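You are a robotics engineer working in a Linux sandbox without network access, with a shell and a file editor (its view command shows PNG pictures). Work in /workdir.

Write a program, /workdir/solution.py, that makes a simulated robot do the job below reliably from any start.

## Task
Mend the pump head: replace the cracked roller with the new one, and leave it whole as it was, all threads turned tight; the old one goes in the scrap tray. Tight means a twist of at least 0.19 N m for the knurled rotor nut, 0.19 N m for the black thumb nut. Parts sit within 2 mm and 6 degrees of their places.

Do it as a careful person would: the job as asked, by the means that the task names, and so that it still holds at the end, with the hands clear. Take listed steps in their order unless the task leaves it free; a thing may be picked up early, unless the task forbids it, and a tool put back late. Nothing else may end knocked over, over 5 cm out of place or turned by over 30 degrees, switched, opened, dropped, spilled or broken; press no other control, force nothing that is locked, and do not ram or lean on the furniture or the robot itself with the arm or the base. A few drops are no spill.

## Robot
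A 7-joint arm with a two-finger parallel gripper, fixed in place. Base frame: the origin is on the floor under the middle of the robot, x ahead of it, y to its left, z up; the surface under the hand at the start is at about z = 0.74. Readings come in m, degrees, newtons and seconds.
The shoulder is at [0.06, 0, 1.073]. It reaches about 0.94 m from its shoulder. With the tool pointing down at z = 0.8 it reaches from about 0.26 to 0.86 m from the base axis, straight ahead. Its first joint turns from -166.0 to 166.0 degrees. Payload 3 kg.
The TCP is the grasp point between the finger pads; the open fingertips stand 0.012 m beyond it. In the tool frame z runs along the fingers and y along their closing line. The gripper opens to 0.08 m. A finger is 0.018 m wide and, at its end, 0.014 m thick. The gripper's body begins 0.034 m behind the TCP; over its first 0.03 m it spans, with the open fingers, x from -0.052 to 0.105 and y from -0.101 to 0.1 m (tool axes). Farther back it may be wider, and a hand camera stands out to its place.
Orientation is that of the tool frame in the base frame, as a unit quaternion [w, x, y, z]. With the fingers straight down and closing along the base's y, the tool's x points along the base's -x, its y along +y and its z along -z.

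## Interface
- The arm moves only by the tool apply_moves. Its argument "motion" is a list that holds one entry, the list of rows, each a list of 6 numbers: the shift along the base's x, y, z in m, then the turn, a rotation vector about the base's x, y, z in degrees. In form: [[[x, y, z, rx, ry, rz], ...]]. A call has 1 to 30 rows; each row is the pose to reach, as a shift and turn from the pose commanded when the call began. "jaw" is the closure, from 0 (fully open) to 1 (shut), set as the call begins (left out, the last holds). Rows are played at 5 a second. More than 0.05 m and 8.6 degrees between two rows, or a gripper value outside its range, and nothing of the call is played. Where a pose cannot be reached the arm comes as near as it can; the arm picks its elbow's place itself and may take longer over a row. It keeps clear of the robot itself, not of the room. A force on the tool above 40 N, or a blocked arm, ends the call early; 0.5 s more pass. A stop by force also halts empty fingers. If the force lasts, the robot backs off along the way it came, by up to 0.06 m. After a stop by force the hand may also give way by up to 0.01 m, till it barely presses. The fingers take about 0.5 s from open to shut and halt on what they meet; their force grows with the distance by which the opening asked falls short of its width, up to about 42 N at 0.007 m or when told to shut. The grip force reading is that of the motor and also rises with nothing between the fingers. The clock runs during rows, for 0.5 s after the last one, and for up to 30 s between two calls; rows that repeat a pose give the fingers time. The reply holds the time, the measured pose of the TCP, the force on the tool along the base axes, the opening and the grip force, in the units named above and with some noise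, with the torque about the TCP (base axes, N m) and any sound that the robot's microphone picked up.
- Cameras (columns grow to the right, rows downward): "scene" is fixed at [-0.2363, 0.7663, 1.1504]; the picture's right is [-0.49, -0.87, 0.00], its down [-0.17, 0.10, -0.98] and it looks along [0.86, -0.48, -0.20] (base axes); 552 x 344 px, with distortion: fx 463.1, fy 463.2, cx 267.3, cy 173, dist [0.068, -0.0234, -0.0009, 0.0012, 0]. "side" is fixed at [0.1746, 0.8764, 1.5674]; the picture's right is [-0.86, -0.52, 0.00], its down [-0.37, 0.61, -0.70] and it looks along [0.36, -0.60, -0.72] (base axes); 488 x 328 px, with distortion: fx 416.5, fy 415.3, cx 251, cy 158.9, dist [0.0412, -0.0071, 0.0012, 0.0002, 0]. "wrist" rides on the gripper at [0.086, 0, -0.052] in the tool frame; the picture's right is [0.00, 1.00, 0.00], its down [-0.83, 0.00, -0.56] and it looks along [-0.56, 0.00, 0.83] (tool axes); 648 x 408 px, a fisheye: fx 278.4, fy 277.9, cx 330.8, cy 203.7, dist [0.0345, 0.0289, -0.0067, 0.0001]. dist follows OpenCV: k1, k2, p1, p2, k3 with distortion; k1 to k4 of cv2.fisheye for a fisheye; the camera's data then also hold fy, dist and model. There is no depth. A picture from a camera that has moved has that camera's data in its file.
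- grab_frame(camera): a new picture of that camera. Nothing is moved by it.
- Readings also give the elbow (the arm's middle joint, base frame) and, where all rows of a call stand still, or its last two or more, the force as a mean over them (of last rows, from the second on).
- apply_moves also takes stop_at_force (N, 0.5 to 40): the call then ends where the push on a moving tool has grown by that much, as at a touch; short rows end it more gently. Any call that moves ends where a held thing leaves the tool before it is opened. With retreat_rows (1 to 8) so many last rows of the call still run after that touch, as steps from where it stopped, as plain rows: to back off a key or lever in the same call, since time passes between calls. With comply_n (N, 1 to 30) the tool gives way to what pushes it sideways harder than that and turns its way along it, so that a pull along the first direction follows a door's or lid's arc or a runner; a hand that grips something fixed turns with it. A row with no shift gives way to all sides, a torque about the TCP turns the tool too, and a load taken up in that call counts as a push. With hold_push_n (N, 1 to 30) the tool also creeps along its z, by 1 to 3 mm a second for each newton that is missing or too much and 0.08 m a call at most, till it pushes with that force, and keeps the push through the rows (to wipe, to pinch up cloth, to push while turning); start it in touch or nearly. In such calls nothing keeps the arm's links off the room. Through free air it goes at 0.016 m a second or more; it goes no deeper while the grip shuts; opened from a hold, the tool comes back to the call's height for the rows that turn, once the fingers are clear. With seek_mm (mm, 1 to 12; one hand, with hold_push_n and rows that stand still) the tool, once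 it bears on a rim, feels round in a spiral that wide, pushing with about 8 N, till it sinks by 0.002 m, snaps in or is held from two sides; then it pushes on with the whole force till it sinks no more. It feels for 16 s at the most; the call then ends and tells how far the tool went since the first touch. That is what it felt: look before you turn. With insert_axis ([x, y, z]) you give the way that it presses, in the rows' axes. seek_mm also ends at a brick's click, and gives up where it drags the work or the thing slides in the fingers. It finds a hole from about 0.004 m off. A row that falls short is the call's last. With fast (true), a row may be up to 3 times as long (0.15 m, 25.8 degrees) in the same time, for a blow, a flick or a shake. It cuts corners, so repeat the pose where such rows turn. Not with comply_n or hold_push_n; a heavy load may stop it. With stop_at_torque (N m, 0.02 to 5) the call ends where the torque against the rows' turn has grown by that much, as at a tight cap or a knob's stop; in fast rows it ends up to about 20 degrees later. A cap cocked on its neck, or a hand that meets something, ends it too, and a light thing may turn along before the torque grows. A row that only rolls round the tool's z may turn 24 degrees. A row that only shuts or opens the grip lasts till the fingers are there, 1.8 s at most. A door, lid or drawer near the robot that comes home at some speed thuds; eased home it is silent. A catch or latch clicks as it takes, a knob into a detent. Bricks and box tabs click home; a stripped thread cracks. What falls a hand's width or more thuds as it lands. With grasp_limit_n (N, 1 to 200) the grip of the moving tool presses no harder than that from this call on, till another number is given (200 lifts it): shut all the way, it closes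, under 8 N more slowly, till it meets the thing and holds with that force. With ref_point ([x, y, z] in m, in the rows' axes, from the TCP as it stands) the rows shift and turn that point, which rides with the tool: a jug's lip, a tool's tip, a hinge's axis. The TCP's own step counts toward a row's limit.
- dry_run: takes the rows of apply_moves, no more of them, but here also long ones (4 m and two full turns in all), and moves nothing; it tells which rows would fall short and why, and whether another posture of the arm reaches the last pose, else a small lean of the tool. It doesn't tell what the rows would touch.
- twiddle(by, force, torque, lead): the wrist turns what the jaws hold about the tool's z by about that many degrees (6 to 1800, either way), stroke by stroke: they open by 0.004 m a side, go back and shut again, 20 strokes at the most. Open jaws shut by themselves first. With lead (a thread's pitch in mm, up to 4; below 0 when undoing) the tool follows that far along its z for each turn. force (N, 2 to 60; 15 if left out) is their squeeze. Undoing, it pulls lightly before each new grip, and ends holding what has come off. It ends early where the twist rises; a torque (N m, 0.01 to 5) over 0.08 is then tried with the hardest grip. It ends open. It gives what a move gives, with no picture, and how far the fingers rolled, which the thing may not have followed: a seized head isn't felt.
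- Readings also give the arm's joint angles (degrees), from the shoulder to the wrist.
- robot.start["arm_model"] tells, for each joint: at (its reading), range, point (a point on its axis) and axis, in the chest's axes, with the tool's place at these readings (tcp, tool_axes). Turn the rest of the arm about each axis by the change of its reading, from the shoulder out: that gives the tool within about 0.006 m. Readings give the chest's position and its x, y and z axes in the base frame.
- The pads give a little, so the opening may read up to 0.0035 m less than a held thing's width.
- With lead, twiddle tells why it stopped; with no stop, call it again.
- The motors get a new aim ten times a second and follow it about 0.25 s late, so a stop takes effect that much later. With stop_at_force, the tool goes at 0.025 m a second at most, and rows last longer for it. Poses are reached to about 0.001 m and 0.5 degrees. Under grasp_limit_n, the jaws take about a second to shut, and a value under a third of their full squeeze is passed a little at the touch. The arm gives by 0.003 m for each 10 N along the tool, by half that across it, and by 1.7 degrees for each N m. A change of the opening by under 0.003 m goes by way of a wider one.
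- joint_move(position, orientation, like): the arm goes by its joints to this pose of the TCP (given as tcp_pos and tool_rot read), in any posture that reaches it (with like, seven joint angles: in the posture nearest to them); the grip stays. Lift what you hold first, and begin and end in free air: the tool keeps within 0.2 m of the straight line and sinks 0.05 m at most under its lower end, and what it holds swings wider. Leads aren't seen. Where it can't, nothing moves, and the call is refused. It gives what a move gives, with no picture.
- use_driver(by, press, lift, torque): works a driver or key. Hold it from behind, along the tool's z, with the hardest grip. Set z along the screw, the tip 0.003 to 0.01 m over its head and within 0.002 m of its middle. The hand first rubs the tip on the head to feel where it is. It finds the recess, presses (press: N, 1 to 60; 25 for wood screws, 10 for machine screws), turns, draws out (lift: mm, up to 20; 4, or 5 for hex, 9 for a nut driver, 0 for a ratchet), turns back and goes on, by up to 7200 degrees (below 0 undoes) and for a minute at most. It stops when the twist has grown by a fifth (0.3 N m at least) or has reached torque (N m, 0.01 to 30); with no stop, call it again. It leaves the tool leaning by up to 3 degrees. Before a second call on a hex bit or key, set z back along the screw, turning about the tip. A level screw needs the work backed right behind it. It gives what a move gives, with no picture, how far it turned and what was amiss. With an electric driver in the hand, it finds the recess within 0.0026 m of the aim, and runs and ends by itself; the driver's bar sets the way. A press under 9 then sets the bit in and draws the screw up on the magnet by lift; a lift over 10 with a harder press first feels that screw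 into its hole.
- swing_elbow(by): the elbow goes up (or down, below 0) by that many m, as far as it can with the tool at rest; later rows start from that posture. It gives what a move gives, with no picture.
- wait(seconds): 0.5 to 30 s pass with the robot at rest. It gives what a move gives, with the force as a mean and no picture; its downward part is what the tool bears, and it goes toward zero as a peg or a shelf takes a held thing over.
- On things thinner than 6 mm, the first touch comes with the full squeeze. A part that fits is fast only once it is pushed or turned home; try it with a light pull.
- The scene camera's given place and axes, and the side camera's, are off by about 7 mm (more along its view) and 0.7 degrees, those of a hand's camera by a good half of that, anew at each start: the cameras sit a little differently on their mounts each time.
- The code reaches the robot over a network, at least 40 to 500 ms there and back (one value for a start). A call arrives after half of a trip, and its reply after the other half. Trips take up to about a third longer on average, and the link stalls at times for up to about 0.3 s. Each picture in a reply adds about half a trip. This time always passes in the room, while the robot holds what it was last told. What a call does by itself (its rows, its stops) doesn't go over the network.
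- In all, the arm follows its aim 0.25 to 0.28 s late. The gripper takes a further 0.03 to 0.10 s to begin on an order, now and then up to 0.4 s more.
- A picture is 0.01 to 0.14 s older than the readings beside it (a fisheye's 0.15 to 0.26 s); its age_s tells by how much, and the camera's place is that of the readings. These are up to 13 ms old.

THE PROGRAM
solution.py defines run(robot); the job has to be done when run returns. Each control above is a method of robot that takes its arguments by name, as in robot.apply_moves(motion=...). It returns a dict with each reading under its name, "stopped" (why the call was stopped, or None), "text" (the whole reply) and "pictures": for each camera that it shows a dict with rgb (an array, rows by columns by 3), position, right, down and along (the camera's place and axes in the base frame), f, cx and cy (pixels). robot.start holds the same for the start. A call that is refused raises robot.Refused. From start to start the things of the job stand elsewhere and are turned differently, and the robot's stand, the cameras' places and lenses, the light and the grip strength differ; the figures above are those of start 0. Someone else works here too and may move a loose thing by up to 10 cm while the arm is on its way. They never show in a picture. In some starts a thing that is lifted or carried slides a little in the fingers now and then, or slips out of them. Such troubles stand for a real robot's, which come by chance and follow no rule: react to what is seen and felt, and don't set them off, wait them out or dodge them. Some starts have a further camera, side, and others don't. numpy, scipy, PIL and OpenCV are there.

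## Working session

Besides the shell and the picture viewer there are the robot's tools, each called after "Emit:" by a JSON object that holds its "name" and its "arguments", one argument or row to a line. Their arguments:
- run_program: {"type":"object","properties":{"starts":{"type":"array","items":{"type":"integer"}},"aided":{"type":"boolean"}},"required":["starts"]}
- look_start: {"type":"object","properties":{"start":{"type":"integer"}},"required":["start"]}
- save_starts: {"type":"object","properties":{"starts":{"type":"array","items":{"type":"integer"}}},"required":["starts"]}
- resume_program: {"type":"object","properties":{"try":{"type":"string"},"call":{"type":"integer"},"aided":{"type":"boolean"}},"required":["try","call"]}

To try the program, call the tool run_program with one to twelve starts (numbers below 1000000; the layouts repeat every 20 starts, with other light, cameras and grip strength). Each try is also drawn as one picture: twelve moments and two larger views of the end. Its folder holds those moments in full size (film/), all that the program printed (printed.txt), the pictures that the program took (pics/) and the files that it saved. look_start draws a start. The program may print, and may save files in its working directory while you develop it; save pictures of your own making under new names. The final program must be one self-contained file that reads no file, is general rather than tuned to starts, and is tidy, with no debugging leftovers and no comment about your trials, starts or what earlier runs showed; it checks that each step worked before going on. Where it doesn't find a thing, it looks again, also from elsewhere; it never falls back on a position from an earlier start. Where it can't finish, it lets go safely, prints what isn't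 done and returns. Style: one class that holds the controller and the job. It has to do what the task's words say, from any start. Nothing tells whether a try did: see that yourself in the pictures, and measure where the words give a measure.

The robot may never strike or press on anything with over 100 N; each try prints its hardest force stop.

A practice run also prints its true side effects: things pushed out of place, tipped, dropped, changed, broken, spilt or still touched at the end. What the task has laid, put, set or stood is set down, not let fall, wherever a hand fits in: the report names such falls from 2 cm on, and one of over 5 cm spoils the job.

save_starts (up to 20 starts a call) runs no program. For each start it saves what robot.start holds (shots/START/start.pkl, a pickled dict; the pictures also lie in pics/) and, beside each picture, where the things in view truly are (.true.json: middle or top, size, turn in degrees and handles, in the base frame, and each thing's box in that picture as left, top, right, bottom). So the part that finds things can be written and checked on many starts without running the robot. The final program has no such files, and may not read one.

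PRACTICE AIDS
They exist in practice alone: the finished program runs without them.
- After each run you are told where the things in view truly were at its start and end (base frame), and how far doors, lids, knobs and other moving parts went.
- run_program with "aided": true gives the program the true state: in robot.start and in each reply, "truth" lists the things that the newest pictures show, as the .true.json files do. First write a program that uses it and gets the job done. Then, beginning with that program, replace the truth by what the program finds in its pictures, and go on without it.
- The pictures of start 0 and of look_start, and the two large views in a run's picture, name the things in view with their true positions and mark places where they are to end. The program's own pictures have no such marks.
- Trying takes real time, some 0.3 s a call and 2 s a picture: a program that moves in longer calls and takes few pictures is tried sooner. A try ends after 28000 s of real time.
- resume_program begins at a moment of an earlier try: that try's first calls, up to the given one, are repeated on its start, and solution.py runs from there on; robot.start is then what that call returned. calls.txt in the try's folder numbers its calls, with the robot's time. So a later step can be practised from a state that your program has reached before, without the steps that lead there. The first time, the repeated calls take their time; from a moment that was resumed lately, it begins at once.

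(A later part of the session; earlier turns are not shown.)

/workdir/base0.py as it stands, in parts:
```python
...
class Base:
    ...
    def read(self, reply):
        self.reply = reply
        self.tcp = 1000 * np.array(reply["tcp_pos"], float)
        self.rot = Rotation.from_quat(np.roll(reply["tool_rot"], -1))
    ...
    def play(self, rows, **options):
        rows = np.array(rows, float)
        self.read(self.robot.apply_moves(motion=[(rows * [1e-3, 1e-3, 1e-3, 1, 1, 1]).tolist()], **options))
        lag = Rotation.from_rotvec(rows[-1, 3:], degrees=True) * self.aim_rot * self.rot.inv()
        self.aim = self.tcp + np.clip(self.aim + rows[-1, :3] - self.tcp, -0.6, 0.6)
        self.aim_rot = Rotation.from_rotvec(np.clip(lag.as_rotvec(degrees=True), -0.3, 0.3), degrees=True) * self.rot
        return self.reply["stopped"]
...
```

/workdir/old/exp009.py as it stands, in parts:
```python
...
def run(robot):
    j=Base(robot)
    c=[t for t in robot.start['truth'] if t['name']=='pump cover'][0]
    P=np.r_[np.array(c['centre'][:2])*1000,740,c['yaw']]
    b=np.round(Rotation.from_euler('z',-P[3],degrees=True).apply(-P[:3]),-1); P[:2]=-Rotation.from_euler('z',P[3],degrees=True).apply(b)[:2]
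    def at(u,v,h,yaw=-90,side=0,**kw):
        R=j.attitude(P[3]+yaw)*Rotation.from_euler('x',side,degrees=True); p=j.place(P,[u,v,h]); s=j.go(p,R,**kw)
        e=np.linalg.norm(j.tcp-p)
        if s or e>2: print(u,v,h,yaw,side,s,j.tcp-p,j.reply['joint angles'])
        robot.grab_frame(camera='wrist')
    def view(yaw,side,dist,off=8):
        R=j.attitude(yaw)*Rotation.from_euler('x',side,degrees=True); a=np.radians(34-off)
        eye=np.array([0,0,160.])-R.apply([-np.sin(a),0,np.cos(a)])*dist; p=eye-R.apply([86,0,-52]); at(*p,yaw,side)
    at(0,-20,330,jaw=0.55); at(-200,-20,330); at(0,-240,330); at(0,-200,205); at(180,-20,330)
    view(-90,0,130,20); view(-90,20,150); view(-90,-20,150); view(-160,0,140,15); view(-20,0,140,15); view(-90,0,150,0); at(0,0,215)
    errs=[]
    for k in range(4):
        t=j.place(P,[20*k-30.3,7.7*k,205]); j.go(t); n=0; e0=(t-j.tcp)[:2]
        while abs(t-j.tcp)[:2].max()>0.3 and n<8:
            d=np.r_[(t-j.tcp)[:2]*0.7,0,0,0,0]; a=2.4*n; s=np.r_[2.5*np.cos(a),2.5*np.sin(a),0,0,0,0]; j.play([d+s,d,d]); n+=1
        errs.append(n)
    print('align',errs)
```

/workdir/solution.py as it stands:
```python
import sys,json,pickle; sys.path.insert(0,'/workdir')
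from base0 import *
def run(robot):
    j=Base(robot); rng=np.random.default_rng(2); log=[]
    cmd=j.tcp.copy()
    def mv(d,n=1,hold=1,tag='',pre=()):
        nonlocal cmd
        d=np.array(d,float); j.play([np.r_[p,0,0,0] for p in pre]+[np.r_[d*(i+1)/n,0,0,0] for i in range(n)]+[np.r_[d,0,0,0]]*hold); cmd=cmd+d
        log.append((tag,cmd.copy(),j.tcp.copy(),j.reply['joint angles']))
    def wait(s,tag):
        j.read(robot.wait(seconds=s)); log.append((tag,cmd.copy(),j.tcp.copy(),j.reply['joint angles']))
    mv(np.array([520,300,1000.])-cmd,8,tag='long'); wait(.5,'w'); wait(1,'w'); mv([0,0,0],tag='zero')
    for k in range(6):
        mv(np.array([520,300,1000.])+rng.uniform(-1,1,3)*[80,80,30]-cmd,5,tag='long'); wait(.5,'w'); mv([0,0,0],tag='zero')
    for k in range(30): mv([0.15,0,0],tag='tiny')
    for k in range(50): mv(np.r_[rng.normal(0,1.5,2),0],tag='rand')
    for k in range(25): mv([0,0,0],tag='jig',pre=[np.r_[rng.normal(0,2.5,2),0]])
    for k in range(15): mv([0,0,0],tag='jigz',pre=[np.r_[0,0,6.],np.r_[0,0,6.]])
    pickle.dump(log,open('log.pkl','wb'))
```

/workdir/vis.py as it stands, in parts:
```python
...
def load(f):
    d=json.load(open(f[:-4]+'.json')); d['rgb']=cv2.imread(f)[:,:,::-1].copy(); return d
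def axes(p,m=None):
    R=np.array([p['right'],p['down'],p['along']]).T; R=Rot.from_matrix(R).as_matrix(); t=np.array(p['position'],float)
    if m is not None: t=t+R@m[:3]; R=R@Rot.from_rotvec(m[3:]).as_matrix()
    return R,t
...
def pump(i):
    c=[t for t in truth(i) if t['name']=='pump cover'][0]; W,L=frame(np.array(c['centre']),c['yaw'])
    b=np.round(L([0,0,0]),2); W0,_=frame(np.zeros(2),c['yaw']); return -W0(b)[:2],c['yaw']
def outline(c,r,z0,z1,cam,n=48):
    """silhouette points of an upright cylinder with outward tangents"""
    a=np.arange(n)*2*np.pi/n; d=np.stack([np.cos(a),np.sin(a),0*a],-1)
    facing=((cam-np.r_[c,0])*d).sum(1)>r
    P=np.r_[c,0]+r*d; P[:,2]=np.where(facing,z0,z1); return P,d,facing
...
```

View /workdir/tmp/a.png

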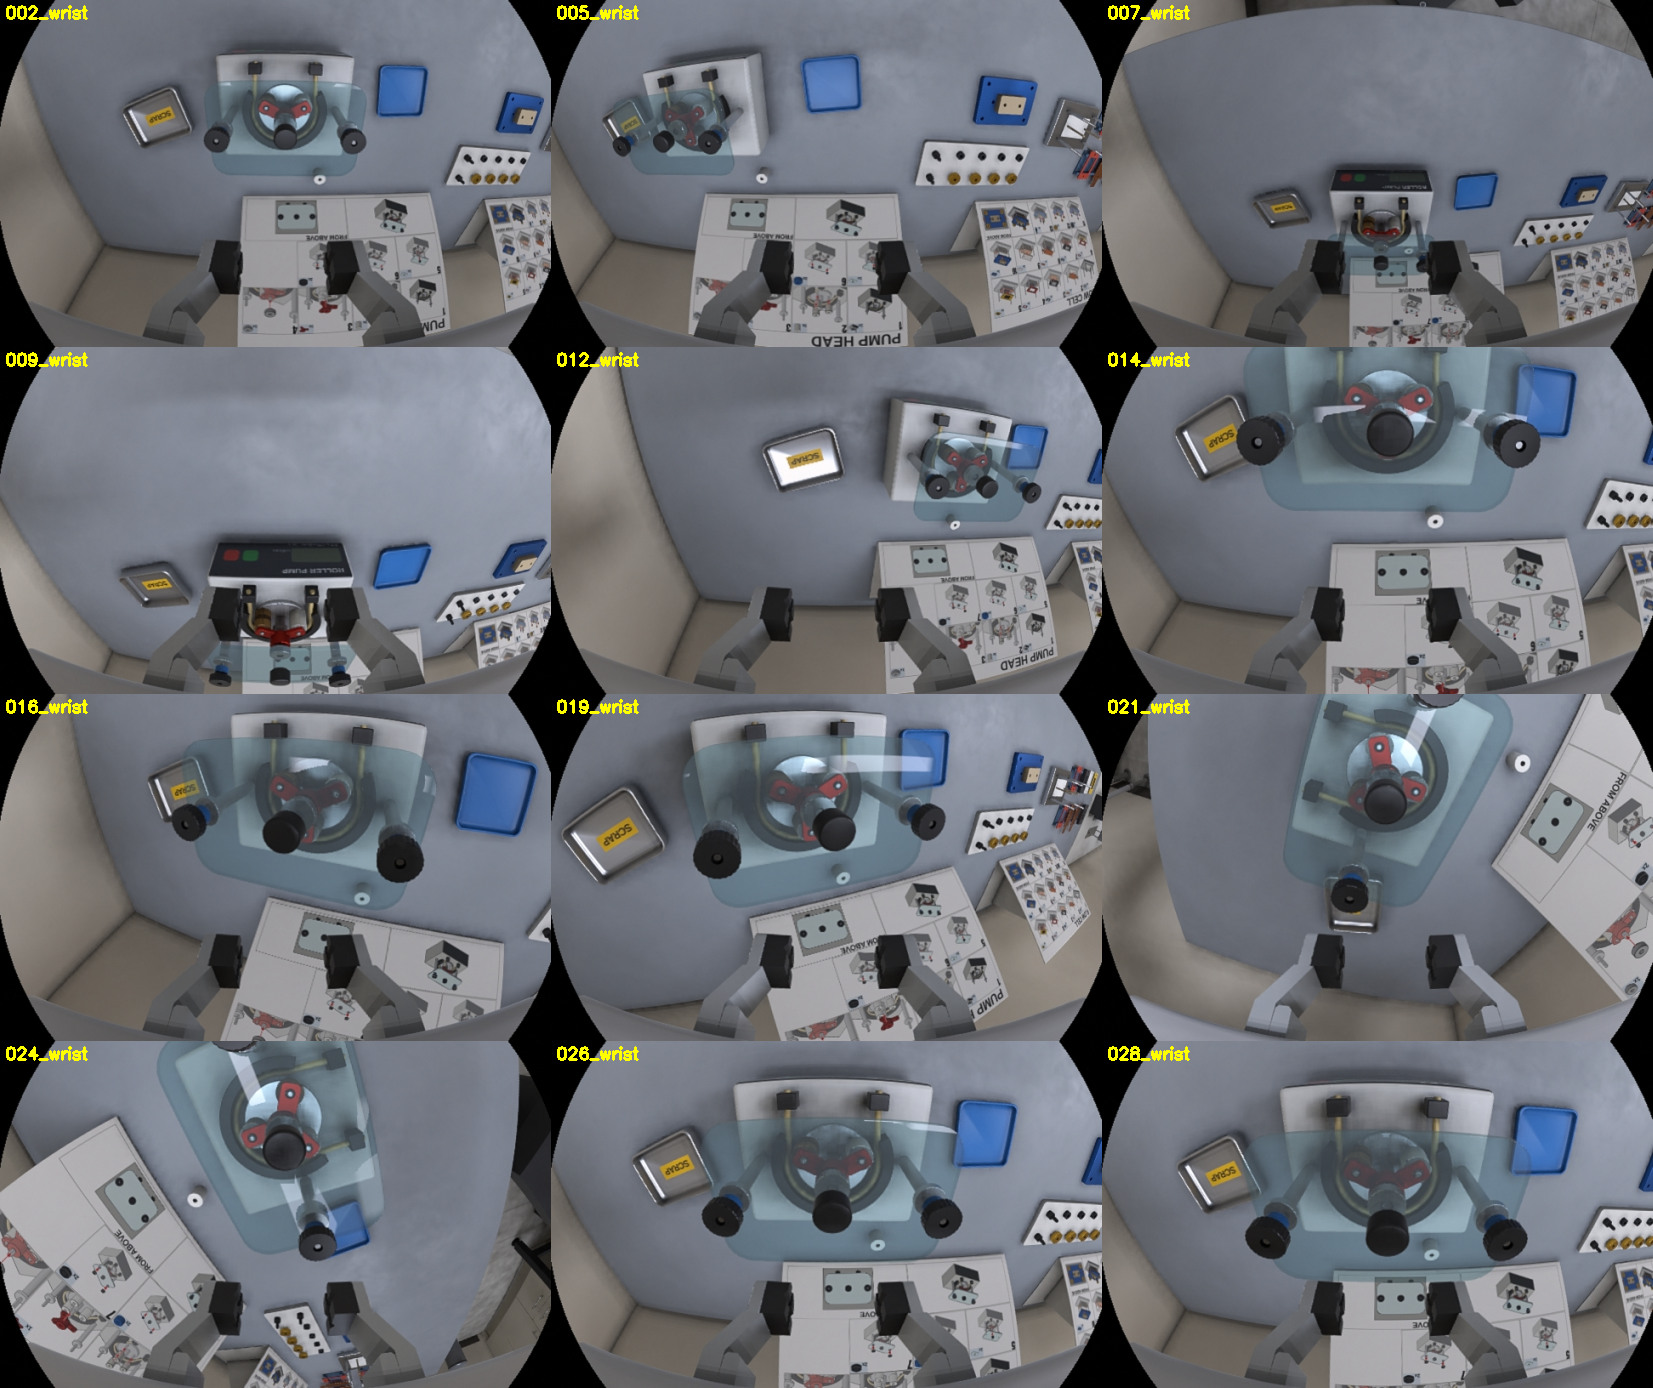

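```bash
cd /workdir; cat > v1.py <<'EOF'
import numpy as np, cv2, json, glob, time
from scipy.spatial.transform import Rotation
from scipy.optimize import least_squares
from scipy import ndimage
import vis
np.set_printoptions(precision=2,suppress=True,linewidth=170)
LIGHT=np.array([1,1,1])/3; DARK=-LIGHT
RED=np.array([1,-.5,-.5]); BLUE=np.array([-1,0,1.]); TEAL=-RED; YELLOW=np.array([.5,.5,-1])
def truepump(i):
    o,y=vis.pump(i); return np.r_[o*1000,740,y]
class V:
    mount=np.zeros(6)
    @staticmethod
    def place(pose, points):
        c, s = np.cos(np.radians(pose[3])), np.sin(np.radians(pose[3]))
        return np.asarray(points, float) @ np.array([[c, s, 0], [-s, c, 0], [0, 0, 1]]) + pose[:3]
    @staticmethod
    def local(pose, points):
        c, s = np.cos(np.radians(pose[3])), np.sin(np.radians(pose[3]))
        return (np.asarray(points, float) - pose[:3]) @ np.array([[c, -s, 0], [s, c, 0], [0, 0, 1]])
    @staticmethod
    def prepare(picture, on_hand):
        rgb = np.asarray(picture["rgb"], np.float32)
        axes = np.array([picture["right"], picture["down"], picture["along"]], float).T
        return dict(picture, rgb=rgb, log=np.log(rgb + 12), on_hand=on_hand,
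                    axes=Rotation.from_matrix(axes).as_matrix(), eye=1000 * np.array(picture["position"], float))
    def camera(self, view):
        if not view["on_hand"]:
            return view["eye"], view["axes"]
        return (view["eye"] + view["axes"] @ self.mount[:3],
                view["axes"] @ Rotation.from_rotvec(self.mount[3:], degrees=True).as_matrix())
    def project(self, view, points):
        eye, axes = self.camera(view)
        x, y, z = np.moveaxis((points - eye) @ axes, -1, 0)
        k = view["dist"]
        if view.get("model") == "fisheye":
            r = np.hypot(x, y) + 1e-9
            angle = np.arctan2(r, z)
            scale = angle * np.polyval([*k[::-1], 1], angle ** 2) / r
            a, b, seen = x * scale, y * scale, angle < 1.05
        else:
            x, y = x / np.maximum(z, 1), y / np.maximum(z, 1)
            r2 = x * x + y * y
            scale = np.polyval([k[4], k[1], k[0], 1], r2)
            a = x * scale + 2 * k[2] * x * y + k[3] * (r2 + 2 * x * x)
            b = y * scale + 2 * k[3] * x * y + k[2] * (r2 + 2 * y * y)
            seen = (z > 1) & (r2 < 1)
        col, row = view["f"] * a + view["cx"], view["fy"] * b + view["cy"]
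        height, width = view["rgb"].shape[:2]
        seen &= (col > 2) & (col < width - 3) & (row > 2) & (row < height - 3)
        if view["on_hand"]:
            seen &= b < np.where(abs(a) < 0.65, 0.26, 0.5)
        return np.stack([col, row], -1), seen
    def sample(self, view, image, points):
        pixels, seen = self.project(view, points)
        values = cv2.remap(image, pixels.astype(np.float32), None, cv2.INTER_LINEAR)
        values[~seen] = np.nan
        return values
    def grid(self, pose, half, step):
        ticks = step * np.arange(-half, half + 1)
        u, v = np.meshgrid(ticks, ticks)
        return self.place(pose, np.stack([u, v, 0 * u], -1))
    def match(self, view, marks, channel, floor, centre, reach, step, yaws=(0,)):
        half, pad = int(reach / step), int(np.hypot(marks[:, 0], marks[:, 1]).max() / step) + 1
        grid = self.grid(np.r_[centre[:3], 0], half + pad, step)
        image = cv2.GaussianBlur((view["log"] @ channel).astype(np.float32), (0, 0), 0.7)
        layers = {h: self.sample(view, image, grid + [0, 0, h]) for h in set(marks[:, 2])}
        wanted = (marks[:, 3] - marks[:, 3].mean()) / marks[:, 3].std() / len(marks)
        size = 2 * half + 1
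        best, best_yaw = np.zeros((size, size)), np.zeros((size, size))
        for yaw in yaws:
            shifts = pad + np.round(self.place([0, 0, 0, yaw], marks[:, :3]) / step).astype(int)
            stack = np.stack([layers[h][j:j + size, i:i + size] for (i, j, _), h in zip(shifts, marks[:, 2])])
            score = np.tensordot(wanted.astype(np.float32), stack, 1) / np.sqrt(stack.var(0) + floor ** 2)
            better = score > best
            best[better], best_yaw[better] = score[better], yaw
        return best, np.dstack([grid[pad:-pad, pad:-pad], best_yaw])
    @staticmethod
    def ring(u, v, radius, low, high, count=40, arc=(0, 360)):
        angle = np.radians(np.linspace(*arc, count, endpoint=False))
        return np.array([[u + radius * c, v + radius * s, c, s, low, high] for c, s in zip(np.cos(angle), np.sin(angle))])
    @staticmethod
    def side(a, b, low, high, count=6):
        along = np.subtract(b, a)
        normal = np.array([along[1], -along[0]]) / np.hypot(*along)
        return np.array([[*(a + along * s), *normal, low, high] for s in np.linspace(0, 1, count)])
    def edges(self, view, outline, channel, pose, reach):
        normals = self.place([0, 0, 0, pose[3]], np.c_[outline[:, 2:4], np.zeros(len(outline))])
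        points = self.place(pose, outline[:, [0, 1, 5]])
        facing = ((self.camera(view)[0] - points) * normals).sum(1) > 0
        heights = np.where(facing, outline[:, 4], outline[:, 5])
        points[:, 2] = pose[2] + heights
        pixels, seen = self.project(view, points)
        tangent = self.project(view, points + 0.1 * np.cross([0, 0, 1], normals))[0] - pixels
        across = tangent[:, ::-1] * [1, -1] / np.linalg.norm(tangent, axis=1)[:, None]
        across *= np.sign(((self.project(view, points + 0.1 * normals)[0] - pixels) * across).sum(1))[:, None]
        steps = np.arange(-reach - 3, reach + 3.1, 0.25)
        probes = pixels[:, None] + steps[:, None] * across[:, None]
        profile = cv2.remap(view["rgb"], probes.astype(np.float32), None, cv2.INTER_CUBIC, borderMode=cv2.BORDER_REPLICATE)
        drop = -4 * ndimage.gaussian_filter1d(profile, 2.8, axis=1, order=1)[:, 12:-12]
        drop = np.linalg.norm(drop, axis=2) / 1.7 if channel is None else drop @ channel
        peak = drop.argmax(1)
        found = (drop.max(1) > 1.5) & (peak > 0) & (peak < drop.shape[1] - 1)
        spots = pixels + steps[12 + peak, None] * across
        return np.c_[outline[:, :4], heights, spots, across][seen & found], seen.sum()
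EOF
cat > t.py <<'EOF'
from v1 import *
v=V()
def pm():
    m=[(u,0,169,0) for u in(-69,69)]*3+[(0,0,163,0)]*3+[(u,-55,80,0) for u in(-40,40)]*2
    m+=[(50*np.cos(a),50*np.sin(a),90,0) for a in np.radians([-15,20,55,125,160,195])]
    m+=[(u,w,70,1) for u in(-78,78) for w in(-64,-36,62)]+[(u,-63,70,1) for u in(-15,0,15)]+[(u,-64,70,1) for u in(-62,62)]+[(u,64,70,1) for u in(-50,50)]
    m+=[(u,-74,50,0) for u in(-60,-20,20,60)]
    m+=[(u,w,0,.55) for u in(-112,112) for w in(-60,0)]+[(u,-115,0,.55) for u in(-60,0,60)]
    return np.array(m,float)
M=pm()
for i in range(20):
    T=truepump(i); s=f'{i:2d}'; tot=0;t0=time.time()
    for cam in('scene','side','wrist'):
        p=v.prepare(vis.load(f'shots/{i}/pics/000_{cam}.png'),cam=='wrist')
        sc,ps=v.match(p,M,LIGHT,.1,[60,0,740],950,6,range(0,360,10))
        sc[np.hypot(ps[...,0],ps[...,1])>950]=0
        d=np.hypot(*(ps[...,:2]-T[:2]).transpose(2,0,1)); near=np.where(d<60,sc,0); k=np.unravel_index(near.argmax(),sc.shape)
        s+=f' | {cam} {near.max():.2f} d={d[k]:3.0f} dy={(ps[k][3]-T[3]+180)%360-180:4.0f} other {sc[d>100].max():.2f}'
    print(s,round(time.time()-t0,1))
EOF
python3 t.py
```

```text
 0 | scene 0.83 d= 14 dy=   5 other 0.50 | side 0.77 d=  8 dy=   5 other 0.53 | wrist 0.00 d=2050 dy=  45 other 0.62 1.0
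 1 | scene 0.85 d= 32 dy=   5 other 0.59 | side 0.88 d=  3 dy=  -5 other 0.59 | wrist 0.88 d= 15 dy=  -5 other 0.60 0.8
 2 | scene 0.87 d= 13 dy=  -5 other 0.57 | side 0.90 d=  4 dy=  -5 other 0.68 | wrist 0.48 d= 51 dy= 145 other 0.62 0.8
 3 | scene 0.60 d=  9 dy= 175 other 0.46 | side 0.71 d=  5 dy=   5 other 0.46 | wrist 0.89 d=  5 dy=  -5 other 0.58 0.8
 4 | scene 0.77 d= 33 dy=   0 other 0.58 | side 0.83 d=  2 dy=   0 other 0.67 | wrist 0.16 d= 56 dy= 160 other 0.67 0.8
 5 | scene 0.84 d=  5 dy=   5 other 0.59 | side 0.90 d=  5 dy=   5 other 0.63 | wrist 0.37 d= 48 dy= -45 other 0.59 1.0
 6 | scene 0.81 d= 17 dy=   5 other 0.51 | side 0.87 d=  9 dy=  -5 other 0.55 | wrist 0.49 d= 59 dy= 105 other 0.58 0.9
 7 | scene 0.82 d= 23 dy=   5 other 0.54 | side 0.90 d=  9 dy=   5 other 0.60 | wrist 0.89 d= 11 dy=  -5 other 0.61 0.9
 8 | scene 0.86 d= 16 dy=   5 other 0.55 | side 0.91 d=  5 dy=   5 other 0.63 | wrist 0.93 d= 10 dy=   5 other 0.58 0.9
 9 | scene 0.81 d= 14 dy=   5 other 0.47 | side 0.78 d=  5 dy=   5 other 0.59 | wrist 0.00 d=1998 dy=  45 other 0.61 1.0
10 | scene 0.76 d=  9 dy=  -5 other 0.54 | side 0.92 d=  4 dy=   5 other 0.57 | wrist 0.91 d=  5 dy=   5 other 0.61 0.9
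11 | scene 0.85 d= 13 dy=   0 other 0.58 | side 0.85 d=  8 dy=   0 other 0.56 | wrist 0.40 d= 55 dy=-100 other 0.61 0.8
12 | scene 0.77 d= 10 dy=   5 other 0.53 | side 0.90 d=  9 dy=  -5 other 0.67 | wrist 0.00 d=1952 dy=  45 other 0.61 0.9
13 | scene 0.84 d= 21 dy=   5 other 0.53 | side 0.92 d=  3 dy=   5 other 0.64 | wrist 0.00 d=1956 dy=  45 other 0.62 1.0
14 | scene 0.55 d= 29 dy=  -5 other 0.46 | side 0.89 d=  8 dy=   5 other 0.60 | wrist 0.90 d=  4 dy=   5 other 0.56 0.9
15 | scene 0.83 d= 10 dy=   5 other 0.56 | side 0.85 d= 13 dy=   5 other 0.64 | wrist 0.87 d=  4 dy=  -5 other 0.58 0.8
16 | scene 0.80 d=  4 dy=   5 other 0.50 | side 0.84 d=  4 dy=  -5 other 0.55 | wrist 0.93 d=  4 dy=   5 other 0.59 0.8
17 | scene 0.80 d= 23 dy=   0 other 0.59 | side 0.78 d= 15 dy=   0 other 0.57 | wrist 0.82 d= 20 dy=   0 other 0.62 0.8
18 | scene 0.86 d= 13 dy=   0 other 0.58 | side 0.71 d=  4 dy=   0 other 0.62 | wrist 0.00 d=1875 dy=   0 other 0.58 0.9
19 | scene 0.87 d=  9 dy=   0 other 0.54 | side 0.90 d=  8 dy=   0 other 0.66 | wrist 0.27 d= 54 dy=-140 other 0.58 0.8
```

```bash
cd /workdir; cat >> v1.py <<'EOF'
    def fit(self, views, model, pose, free, reaches=(6, 4, 2, 2), mount=False):
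        state = np.r_[pose, 0.0, self.mount]
        free = [*free, 4, *(range(5, 11) if mount else ())]
        for reach in reaches:
            seen = [(view, *self.edges(view, outline, channel, state[:4], reach)) for view in views for outline, channel in model]
            def misfit(values):
                state[free] = values
                self.mount = state[5:].copy()
                gaps = [((self.project(view, self.place(state, np.c_[e[:, :2] + state[4] * e[:, 2:4], e[:, 4]]))[0] - e[:, 5:7]) * e[:, 7:]).sum(1) for view, e, _ in seen]
                return np.concatenate([*gaps, 0.02 * (values - start), state[4:5]])
            start = state[free]
            gaps = misfit(least_squares(misfit, start, loss="cauchy", f_scale=reach / 5).x)[:-len(free) - 1]
        self.dbg=(gaps,seen,state[4])
        return state[:4], (abs(gaps) < 0.8).sum() / max(sum(count for *_, count in seen), 10)
def pics(run,cam='wrist'): return sorted(glob.glob(f'/workdir/runs/{run}/pics/*_{cam}.png'))
EOF
cat > t.py <<'EOF'
from v1 import *
import pickle
v=V()
heads=np.vstack([v.ring(-68.8,0,12.7,166,174),v.ring(68.8,0,12.7,166,174),v.ring(0,0,11.6,153,170)])
out={}
for i in [2,4,5,6,8,9,11,14,16,17,18,19]:
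    T=truepump(i); v.mount=np.zeros(6); t0=time.time()
    P=[v.prepare(vis.load(f),True) for f in pics(f'009_start{i}')[1:]]
    pose,q=v.fit([P[0]]+P[5:],[(heads,DARK)],T+[3,-2,1,2],[0,1,2,3],(16,12,8,5,3,2,2),True)
    print(i,v.local(T,pose[:3]),round(pose[3]-T[3],2),round(q,2),v.mount,round(v.dbg[2],2),np.median(abs(v.dbg[0])).round(2),round(time.time()-t0,1))
    out[i]=v.mount
pickle.dump(out,open('tmp/mounts.pkl','wb'))
EOF
python3 t.py
```

```text
2 [-0.28 -0.56 -2.52] 0.38 0.72 [-1.35  1.56  4.97  0.18  0.19 -0.76] -0.01 0.32 0.8
4 [ 0.14 -0.32 -0.24] -0.24 0.8 [-3.07 -1.85  0.55 -0.4   0.38  0.34] -0.08 0.33 0.5
5 [ 0.21 -0.35 -0.63] -0.06 0.8 [ 3.08 -0.81 -4.77 -0.49 -0.    0.47] -0.18 0.29 0.5
6 [-0.02  0.2  -0.83] 0.14 0.81 [-1.28 -1.76 -1.47  0.33  0.09 -0.21] -0.21 0.29 0.5
8 [ 0.07 -0.64 -0.39] -0.03 0.8 [-5.67 -5.39  4.91 -0.46  0.19 -0.09] -0.08 0.35 0.6
9 [-0.18  0.24 -2.84] 0.37 0.85 [ 2.93 -0.2  -0.9   0.06  0.44 -0.27] -0.02 0.27 0.5
11 [ 0.14 -0.03 -2.04] -0.09 0.84 [-1.36  0.05  2.92  0.29  0.39 -0.26] -0.02 0.28 0.5
14 [ 0.12 -0.07 -2.89] -0.15 0.83 [-3.93 -0.52  0.28  0.31 -0.    0.23] -0.03 0.29 0.5
16 [-0.01  0.02 -1.16] 0.39 0.85 [ 4.   -1.84  1.13 -0.02  0.38 -0.53] -0.11 0.29 0.5
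17 [-0.22 -0.15 -0.2 ] -0.01 0.82 [ 3.51  1.44  3.34 -0.33  0.46 -0.13] -0.06 0.3 0.5
18 [ 0.33  0.23 -0.53] -0.17 0.73 [-0.91  1.8  -0.19  0.26  0.04 -0.07] -0.14 0.34 0.5
19 [-0.54  0.16 -1.08] 0.05 0.83 [-3.19  3.81  3.52  0.23  0.31 -0.19] -0.08 0.33 0.5
```

```bash
cd /workdir; cat > t.py <<'EOF'
from v1 import *
import pickle
v=V(); MM=pickle.load(open('tmp/mounts.pkl','rb'))
g0=np.array([68.8,12.7,166,174,11.6,153,170])
def heads(g): return [v.ring(-g[0],0,g[1],g[2],g[3]),v.ring(g[0],0,g[1],g[2],g[3]),v.ring(0,0,g[4],g[5],g[6])]
for i in [2,9,11,16,19]:
    T=truepump(i); v.mount=MM[i].copy()
    P=[v.prepare(vis.load(f),True) for f in pics(f'009_start{i}')[1:]]; P=[P[0]]+P[5:]
    x=np.r_[v.mount,g0]
    for reach in(8,5,3,2,2):
        v.mount=x[:6]; E=[(k,j,v.edges(p,o,DARK,T,reach)[0]) for k,p in enumerate(P) for j,o in enumerate(heads(x[6:]))]; xx=x.copy()
        def res(y,split=False):
            v.mount=y[:6]; g=y[6:]; r=[]
            for k,j,e in E:
                c=[-g[0],g[0],0][j]; rad,lo,hi=(g[1:4] if j<2 else g[4:7]); islow=abs(e[:,4]-(xx[8] if j<2 else xx[11]))<1e-6
                Q=np.c_[c+rad*e[:,2],rad*e[:,3],np.where(islow,lo,hi)]
                r.append(((v.project(P[k],v.place(T,Q))[0]-e[:,5:7])*e[:,7:]).sum(1))
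            return r if split else np.concatenate(r+[(y[6:]-g0)*(.2 if reach<5 else 20)])
        x=least_squares(res,x,loss='cauchy',f_scale=reach/5).x
    print(i,x,np.median(abs(res(x))).round(2))
    R=res(x,True)
    for k in range(len(P)):
        s=''
        for (kk,j,e),r in zip(E,R):
            if kk==k and len(r)>15:
                A=np.c_[e[:,7:],np.ones(len(e))]; c=least_squares(lambda c:A@c-r,np.zeros(3),loss='cauchy',f_scale=.3); s+=f'  {c.x} {np.median(abs(c.fun)):.2f}'
        if i in(2,9): print('   ',k,s)
EOF
python3 t.py
```

```text
2 [ -1.3    1.97   4.53   0.1    0.04  -0.48  69.11  12.86 163.8  171.68  11.76 154.   167.17] 0.3
    0   [-0.19  0.11  0.01] 0.15  [-0.1   0.13 -0.  ] 0.15  [-0.21 -0.04 -0.12] 0.16
    1   [-0.73  0.02  0.03] 0.17  [-0.77  0.09  0.  ] 0.21  [-1.04  0.36 -0.02] 0.10
    2   [2.83 0.66 0.34] 0.13  [3.41 1.08 0.34] 0.10
    3   [0.13 0.47 0.07] 0.13  [0.02 0.78 0.02] 0.17  [0.04 0.75 0.05] 0.11
    4   [ 1.18 -0.5   0.19] 0.18  [ 1.02 -0.69  0.11] 0.10
    5   [ 0.04 -0.55  0.05] 0.21  [-0.55 -0.62 -0.14] 0.18
    6   [-0.02  0.21 -0.  ] 0.13  [ 0.02 -0.45  0.1 ] 0.13  [ 0.04 -0.02  0.04] 0.04
    7   [ 0.08  0.07 -0.02] 0.13  [ 0.21 -0.19  0.02] 0.12  [ 0.15 -0.06  0.08] 0.11
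9 [  2.96  -0.6   -0.48  -0.01   0.31   0.02  68.51  12.7  163.18 171.19  11.67 153.62 166.5 ] 0.26
    0   [-0.17  0.02 -0.11] 0.14  [ 0.23  0.02 -0.06] 0.14  [ 0.04 -0.1  -0.2 ] 0.13
    1   [-0.25  0.03 -0.05] 0.20  [-0.39 -0.25  0.07] 0.18  [-0.32  0.05 -0.03] 0.19
    2   [-0.29  0.3  -0.04] 0.12  [-0.26 -0.11  0.07] 0.15  [-0.14  0.01  0.06] 0.09
    3   [-0.38 -0.65  0.04] 0.14  [-0.33 -0.64 -0.02] 0.16  [-0.39 -0.68 -0.01] 0.08
    4   [-0.7  -1.23  1.22] 0.17  [-0.12  0.58  0.12] 0.14  [-0.11  0.52  0.04] 0.11
    5   [ 0.6  -0.17  0.02] 0.17  [ 0.35  0.54 -0.44] 0.24  [ 0.33  0.15 -0.06] 0.11
    6   [0.34 0.2  0.02] 0.11  [ 0.18 -0.06  0.16] 0.12  [0.41 0.07 0.02] 0.10
    7   [ 0.19  0.09 -0.06] 0.15  [ 0.22 -0.08  0.04] 0.17  [ 0.38 -0.09  0.02] 0.10
11 [ -1.35   0.02   2.45   0.22   0.45  -0.34  69.06  12.78 164.04 172.09  11.72 154.29 167.47] 0.25
16 [  4.11  -1.8    0.88  -0.06   0.29  -0.21  68.89  12.66 165.06 173.07  11.64 155.38 168.39] 0.25
19 [ -3.51   3.83   2.89   0.25   0.26  -0.19  69.09  12.73 165.03 173.01  11.69 155.31 168.34] 0.25
```

```bash
cd /workdir; sed -i 's/-0.6, 0.6/-1.0, 1.0/' base0.py; python3 - <<'EOF'
s=open('old/exp009.py').read()
s=s.replace("        robot.grab_frame(camera='wrist')\n","        robot.grab_frame(camera='wrist'); robot.wait(seconds=0.5); robot.grab_frame(camera='wrist'); robot.wait(seconds=2); robot.grab_frame(camera='wrist')\n").replace("if s or e>2","if s")
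a=s.index("    at(0,-20,330")
s=s[:a]+"""    at(0,-20,330,jaw=0.55)
    view(-90,0,130,20); view(-90,20,150); view(-90,-20,150); view(-150,0,170,8); view(-30,0,170,8); at(0,0,215)
"""
open('solution.py','w').write(s)
EOF
```

```text
(no output)
```

Emit:
{"name": "run_program", "arguments": {
  "starts": [2,9],
  "aided": true
}}

```text
start 2: the program ran to its end; ended at 44 s after 42 calls; force stops 0; side effects: none; picture: runs/011_start2/film.png
truly, at the start (base frame, m): roller middle [0.598, 0.358, 0.831], turned -45.0 degrees; roller middle [0.555, 0.346, 0.831], turned -45.0 degrees; roller middle [0.638, 0.494, 0.753], turned -26.0 degrees; rotor plate middle [0.584, 0.343, 0.853], turned -45.0 degrees; pump cover middle [0.58, 0.339, 0.899], turned -45.0 degrees; nylon spacer middle [0.531, 0.388, 0.897], turned -45.0 degrees; nylon spacer middle [0.629, 0.291, 0.897], turned -45.0 degrees; knurled rotor nut middle [0.58, 0.339, 0.868], turned -45.0 degrees; black thumb nut middle [0.531, 0.388, 0.907], turned -45.0 degrees; black thumb nut middle [0.629, 0.291, 0.907], turned -45.0 degrees; cracked roller middle [0.587, 0.314, 0.831], turned -45.0 degrees; scrap top [0.76, 0.203, 0.744], turned -30.0 degrees
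truly, at the end (base frame, m): roller middle [0.598, 0.358, 0.831], turned -45.0 degrees; roller middle [0.555, 0.346, 0.831], turned -45.0 degrees; roller middle [0.638, 0.494, 0.753], turned -26.0 degrees; rotor plate middle [0.584, 0.343, 0.853], turned -45.0 degrees; pump cover middle [0.58, 0.339, 0.899], turned -45.0 degrees; nylon spacer middle [0.531, 0.388, 0.897], turned -45.0 degrees; nylon spacer middle [0.629, 0.291, 0.897], turned -45.0 degrees; knurled rotor nut middle [0.58, 0.339, 0.868], turned -45.0 degrees; black thumb nut middle [0.531, 0.388, 0.907], turned -45.0 degrees; black thumb nut middle [0.629, 0.291, 0.907], turned -45.0 degrees; cracked roller middle [0.587, 0.314, 0.831], turned -45.0 degrees; scrap top [0.76, 0.203, 0.744], turned -30.0 degrees; roller pump middle [0.58, 0.339, 0.826], turned -45.0 degrees; spares dish middle [0.424, 0.467, 0.746], turned -39.0 degrees; scrap tray middle [0.76, 0.203, 0.751], turned -30.0 degrees; pump leaflet middle [0.7, 0.643, 0.873], turned -44.0 degrees

start 9: the program ran to its end; ended at 44 s after 42 calls; force stops 0; side effects: none; picture: runs/011_start9/film.png
truly, at the start (base frame, m): roller middle [0.563, 0.464, 0.831], turned -45.0 degrees; roller middle [0.519, 0.452, 0.831], turned -45.0 degrees; roller middle [0.482, 0.677, 0.753], turned 90.0 degrees; rotor plate middle [0.548, 0.449, 0.853], turned -45.0 degrees; pump cover middle [0.544, 0.445, 0.899], turned -45.0 degrees; nylon spacer middle [0.496, 0.494, 0.897], turned -45.0 degrees; nylon spacer middle [0.593, 0.397, 0.897], turned -45.0 degrees; knurled rotor nut middle [0.544, 0.445, 0.868], turned -45.0 degrees; black thumb nut middle [0.496, 0.494, 0.907], turned -45.0 degrees; black thumb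 nut middle [0.593, 0.397, 0.907], turned -45.0 degrees; cracked roller middle [0.551, 0.42, 0.831], turned -45.0 degrees; scrap top [0.752, 0.316, 0.744], turned -26.0 degrees; spares dish middle [0.389, 0.573, 0.746], turned -39.0 degrees
truly, at the end (base frame, m): roller middle [0.563, 0.464, 0.831], turned -45.0 degrees; roller middle [0.519, 0.452, 0.831], turned -45.0 degrees; roller middle [0.482, 0.677, 0.753], turned 90.0 degrees; rotor plate middle [0.548, 0.449, 0.853], turned -45.0 degrees; pump cover middle [0.544, 0.445, 0.899], turned -45.0 degrees; nylon spacer middle [0.496, 0.494, 0.897], turned -45.0 degrees; nylon spacer middle [0.593, 0.397, 0.897], turned -45.0 degrees; knurled rotor nut middle [0.544, 0.445, 0.868], turned -45.0 degrees; black thumb nut middle [0.496, 0.494, 0.907], turned -45.0 degrees; black thumb nut middle [0.593, 0.397, 0.907], turned -45.0 degrees; cracked roller middle [0.551, 0.42, 0.831], turned -45.0 degrees; scrap top [0.752, 0.316, 0.744], turned -26.0 degrees; roller pump middle [0.544, 0.445, 0.826], turned -45.0 degrees; spares dish middle [0.389, 0.573, 0.746], turned -39.0 degrees; scrap tray middle [0.752, 0.316, 0.751], turned -26.0 degrees; pump leaflet middle [0.698, 0.726, 0.873], turned -43.0 degrees
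```

```bash
cd /workdir; cat > t.py <<'EOF'
from v1 import *
import pickle
v=V(); MM=pickle.load(open('tmp/mounts.pkl','rb'))
g0=np.array([68.8,12.7,166,174,11.6,153,170])
def heads(g): return [v.ring(-g[0],0,g[1],g[2],g[3]),v.ring(g[0],0,g[1],g[2],g[3]),v.ring(0,0,g[4],g[5],g[6])]
for i in [2,9]:
  for lag in range(3):
    T=truepump(i); v.mount=MM[i].copy()
    P=[v.prepare(vis.load(f),True) for f in pics(f'011_start{i}')[1:]][lag::3]
    x=np.r_[v.mount,g0]
    for reach in(8,5,3,2,2):
        v.mount=x[:6]; E=[(k,j,v.edges(p,o,DARK,T,reach)[0]) for k,p in enumerate(P) for j,o in enumerate(heads(x[6:]))]; xx=x.copy()
        def res(y,split=False):
            v.mount=y[:6]; g=y[6:]; r=[]
            for k,j,e in E:
                c=[-g[0],g[0],0][j]; rad,lo,hi=(g[1:4] if j<2 else g[4:7]); islow=abs(e[:,4]-(xx[8] if j<2 else xx[11]))<1e-6
                Q=np.c_[c+rad*e[:,2],rad*e[:,3],np.where(islow,lo,hi)]
                r.append(((v.project(P[k],v.place(T,Q))[0]-e[:,5:7])*e[:,7:]).sum(1))
            return r if split else np.concatenate(r+[(y[6:]-g0)*(.2 if reach<5 else 20)])
        x=least_squares(res,x,loss='cauchy',f_scale=reach/5).x
    print(i,lag,x,np.median(abs(res(x))).round(2))
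    R=res(x,True); s=''
    for k in range(len(P)):
        e=np.vstack([e for kk,j,e in E if kk==k]); r=np.concatenate([r for (kk,j,e_),r in zip(E,R) if kk==k])
        A=e[:,7:]; c=least_squares(lambda c:A@c-r,np.zeros(2),loss='cauchy',f_scale=.3); s+=f'  {c.x}'
    print('    ',s)
EOF
python3 t.py
```

```text
2 0 [ -1.41   2.69   4.18   0.18   0.07  -0.4   68.85  12.76 164.87 172.77  11.72 155.13 168.23] 0.46
       [-0.25  0.21]  [-0.65  0.17]  [ 0.25 -0.4 ]  [0.48 0.79]  [1.21 0.25]  [-0.33 -0.59]  [-0.09  0.03]
2 1 [ -1.62   3.17   2.79   0.06   0.15  -0.43  68.95  12.79 166.21 174.17  11.7  156.46 169.63] 0.25
       [-0.02  0.24]  [-0.12  0.11]  [ 0.03 -0.44]  [0.02 0.14]  [0.89 0.35]  [-0.29 -0.6 ]  [-0.09  0.05]
2 2 [ -1.65   3.11   2.76   0.05   0.16  -0.44  68.96  12.8  166.21 174.15  11.71 156.41 169.6 ] 0.25
       [-0.03  0.28]  [-0.2  0.1]  [ 0.05 -0.39]  [0.04 0.17]  [0.93 0.32]  [-0.26 -0.57]  [-0.09  0.03]
9 0 [  3.14  -0.8   -1.26  -0.11   0.29   0.06  68.83  12.76 163.69 171.69  11.7  154.02 167.15] 0.25
       [-0.05  0.09]  [0.83 0.27]  [ 0.06 -0.15]  [0.03 0.07]  [-0.37 -0.27]  [0.26 0.25]  [-0.03 -0.03]
9 1 [  3.11   0.29  -3.17  -0.1    0.33   0.04  69.    12.79 165.41 173.42  11.73 155.65 168.82] 0.25
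       [0.   0.05]  [ 0.12 -0.02]  [0.02 0.02]  [0.01 0.06]  [-0.25 -0.36]  [0.21 0.33]  [-0.11 -0.09]
9 2 [  3.14   0.32  -3.16  -0.08   0.32   0.05  68.99  12.79 165.44 173.43  11.73 155.65 168.81] 0.25
       [-0.01  0.02]  [ 0.11 -0.04]  [0.03 0.03]  [0.02 0.07]  [-0.22 -0.31]  [0.21 0.36]  [-0.13 -0.1 ]
```

```bash
cd /workdir; cat > t.py <<'EOF'
from v1 import *
import pickle
v=V(); MM=pickle.load(open('tmp/mounts.pkl','rb'))
g0=np.array([68.8,12.7,166,174,11.6,156,169.5])
def heads(g): return [v.ring(-g[0],0,g[1],g[2],g[3]),v.ring(g[0],0,g[1],g[2],g[3]),v.ring(0,0,g[4],g[5],g[6])]
for i in [2,9]:
  for mode in ('pose','pose+f','pose+f+c'):
    T=truepump(i); v.mount=MM[i].copy()
    P=[v.prepare(vis.load(f),True) for f in pics(f'011_start{i}')[1:]][2::3]; K=[P[0][k] for k in('f','fy','cx','cy')]
    x=np.r_[v.mount,g0,0,0,0,0,0,0,0]
    w=np.r_[[.01]*3,[.01 if '+f' in mode else 1e3]*2,[.01 if '+c' in mode else 1e3]*2]
    def pose(y): return np.r_[v.place(T,[y[13],y[14],0]),T[3]+y[15]]
    for reach in(8,5,3,2,2):
        v.mount=x[:6]; E=[(k,j,v.edges(p,o,DARK,pose(x),reach)[0]) for k,p in enumerate(P) for j,o in enumerate(heads(x[6:]))]; xx=x.copy()
        def res(y,split=False):
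            v.mount=y[:6]; g=y[6:13]; r=[]
            for p in P: p['f'],p['fy'],p['cx'],p['cy']=K+y[16:20]
            for k,j,e in E:
                c=[-g[0],g[0],0][j]; rad,lo,hi=(g[1:4] if j<2 else g[4:7]); islow=abs(e[:,4]-(xx[8] if j<2 else xx[11]))<1e-6
                Q=np.c_[c+rad*e[:,2],rad*e[:,3],np.where(islow,lo,hi)]
                r.append(((v.project(P[k],v.place(pose(y),Q))[0]-e[:,5:7])*e[:,7:]).sum(1))
            return r if split else np.concatenate(r+[(y[6:13]-g0)*(.2 if reach<5 else 20),y[13:]*w])
        x=least_squares(res,x,loss='soft_l1',f_scale=reach/8).x
    print(i,mode,x,np.median(abs(res(x))).round(2))
    R=res(x,True); s=''
    for k in range(len(P)):
        e=np.vstack([e for kk,j,e in E if kk==k]); r=np.concatenate([r for (kk,j,e_),r in zip(E,R) if kk==k])
        A=e[:,7:]; c=least_squares(lambda c:A@c-r,np.zeros(2),loss='cauchy',f_scale=.3); s+=f'  {c.x}'
    print('    ',s)
EOF
python3 t.py
```

```text
2 pose [ -1.4    2.58   2.51  -0.05   0.21  -0.5   68.98  12.81 166.24 174.19  11.7  156.42 169.65  -0.38  -0.41   0.07  -0.     0.    -0.    -0.  ] 0.25
       [-0.05  0.09]  [-0.11  0.14]  [ 0.06 -0.31]  [0.07 0.01]  [ 0.05 -0.03]  [0.   0.02]  [-0.08  0.03]
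2 pose+f [ -1.37   2.59   2.17  -0.03   0.2   -0.49  68.97  12.81 166.2  174.13  11.7  156.35 169.62  -0.38  -0.4    0.06   0.72   0.81  -0.    -0.  ] 0.24
       [-0.05  0.06]  [-0.1   0.14]  [ 0.07 -0.32]  [0.06 0.  ]  [ 0.04 -0.  ]  [0.   0.03]  [-0.08  0.06]
2 pose+f+c [ -1.4    2.58   2.15   0.03   0.12  -0.49  68.97  12.81 166.22 174.15  11.71 156.4  169.59  -0.38  -0.39   0.06   0.73   0.82  -0.38  -0.32] 0.24
       [-0.06  0.06]  [-0.1   0.13]  [ 0.07 -0.32]  [0.07 0.01]  [ 0.04 -0.01]  [-0.    0.02]  [-0.07  0.05]
9 pose [  3.     0.53  -3.03  -0.04   0.29   0.15  68.96  12.8  165.46 173.41  11.74 155.62 168.79   0.21   0.17  -0.12   0.     0.    -0.    -0.  ] 0.24
       [-0.02  0.07]  [-0.06 -0.05]  [ 0.02 -0.02]  [0.   0.16]  [ 0.11 -0.13]  [0.13 0.06]  [-0.13 -0.08]
9 pose+f [  3.01   0.53  -3.51  -0.03   0.28   0.15  68.89  12.79 165.41 173.32  11.72 155.58 168.75   0.2    0.18  -0.12   1.22   1.13  -0.    -0.  ] 0.24
       [-0.02  0.05]  [-0.06 -0.05]  [ 0.01 -0.01]  [0.   0.11]  [ 0.13 -0.11]  [0.12 0.07]  [-0.12 -0.06]
9 pose+f+c [  2.84   0.5   -3.42   0.12  -0.3    0.15  68.91  12.8  165.46 173.39  11.73 155.61 168.76   0.25   0.18  -0.15   0.93   0.87  -3.06  -0.84] 0.24
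       [-0.08  0.04]  [-0.08 -0.05]  [ 0.03 -0.  ]  [0.03 0.12]  [ 0.1  -0.09]  [0.09 0.04]  [-0.07 -0.06]
```

```bash
cd /workdir; cat > t.py <<'EOF'
from v1 import *
import pickle
v=V(); MM=pickle.load(open('tmp/mounts.pkl','rb'))
heads=np.vstack([v.ring(-69,0,12.8,166,174),v.ring(69,0,12.8,166,174),v.ring(0,0,11.7,156.3,169.5)])
def box(u,w,a,b,lo,hi,inset=1.5):
    c=np.array([[-1,-1],[1,-1],[1,1],[-1,1]])*[a,b]+[u,w]; o=[]
    for k in range(4):
        p,q=c[k],c[(k+1)%4]; t=(q-p)/np.hypot(*(q-p)); o.append(v.side(p+t*inset,q-t*inset,lo,hi))
    return np.vstack(o)
def base(g): return [np.vstack([box(-g[0],g[1],g[2],g[3],g[4],g[5]),box(g[0],g[1],g[2],g[3],g[4],g[5])]),v.ring(0,0,g[6],g[7],g[8],40,(-20,205))]
g0=np.array([40,-55,7,7,70,86,55,70,92.])
for i in [2,9]:
    T=truepump(i); v.mount=MM[i].copy()
    P=[v.prepare(vis.load(f),True) for f in pics(f'011_start{i}')[1:]][2::3]
    pose,q=v.fit(P,[(heads,DARK)],T,[0,1,2,3],(8,5,3,2,2),True); print(v.local(T,pose[:3]),pose[3],q,v.mount)
    g=g0.copy()
    for reach in(6,5,4,3,2,2):
        E=[]
        for p in P:
            for j,o in enumerate(base(g)):
                e=v.edges(p,o,DARK,pose,reach)[0]; idx=[np.argmin(abs(o[:,:4]-r[:4]).sum(1)) for r in e]; E.append((p,j,e,idx,abs(e[:,4]-o[idx,4])<1e-6))
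        def res(g):
            B=base(g); return np.concatenate([((v.project(p,v.place(pose,np.c_[B[j][idx,:2],np.where(lo,B[j][idx,4],B[j][idx,5])]))[0]-e[:,5:7])*e[:,7:]).sum(1) for p,j,e,idx,lo in E]+[(g-g0)*.1])
        s=least_squares(res,g,loss='cauchy',f_scale=reach/6); g=s.x
    print(g,np.median(abs(s.fun)))
    if i==2:
        ims=[]
        for p in (P[6],P[4]):
            im=cv2.resize(p['rgb'][:280,160:500,::-1].astype(np.uint8),None,fx=2.5,fy=2.5,interpolation=cv2.INTER_CUBIC)
            for pp,j,e,idx,lo in E:
                if pp is p:
                    B=base(g); Q=v.project(p,v.place(pose,np.c_[B[j][idx,:2],np.where(lo,B[j][idx,4],B[j][idx,5])]))[0]
                    for a,b in zip(Q,e[:,5:7]):
                        cv2.circle(im,tuple(((a-[160,0]+.5)*2.5).astype(int)),1,(0,255,0),-1); cv2.circle(im,tuple(((b-[160,0]+.5)*2.5).astype(int)),1,(0,0,255),-1)
            ims.append(im)
        cv2.imwrite('tmp/a.png',np.hstack(ims))
EOF
python3 t.py
```

```text
[-0.39 -0.42  0.18] -44.94762882685668 0.955952380952381 [-1.37  2.59  2.5  -0.04  0.2  -0.48]
[ 36.92 -56.96   7.95   6.94  73.81  90.11  54.87  83.58  90.21] 0.24456560603257355
[ 0.21  0.16 -0.61] -45.13649030547831 0.9583333333333334 [ 3.01  0.49 -3.05 -0.06  0.28  0.16]
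[ 36.85 -56.86   7.93   6.9   74.18  90.65  54.87  82.81  90.4 ] 0.2397775512500622
```

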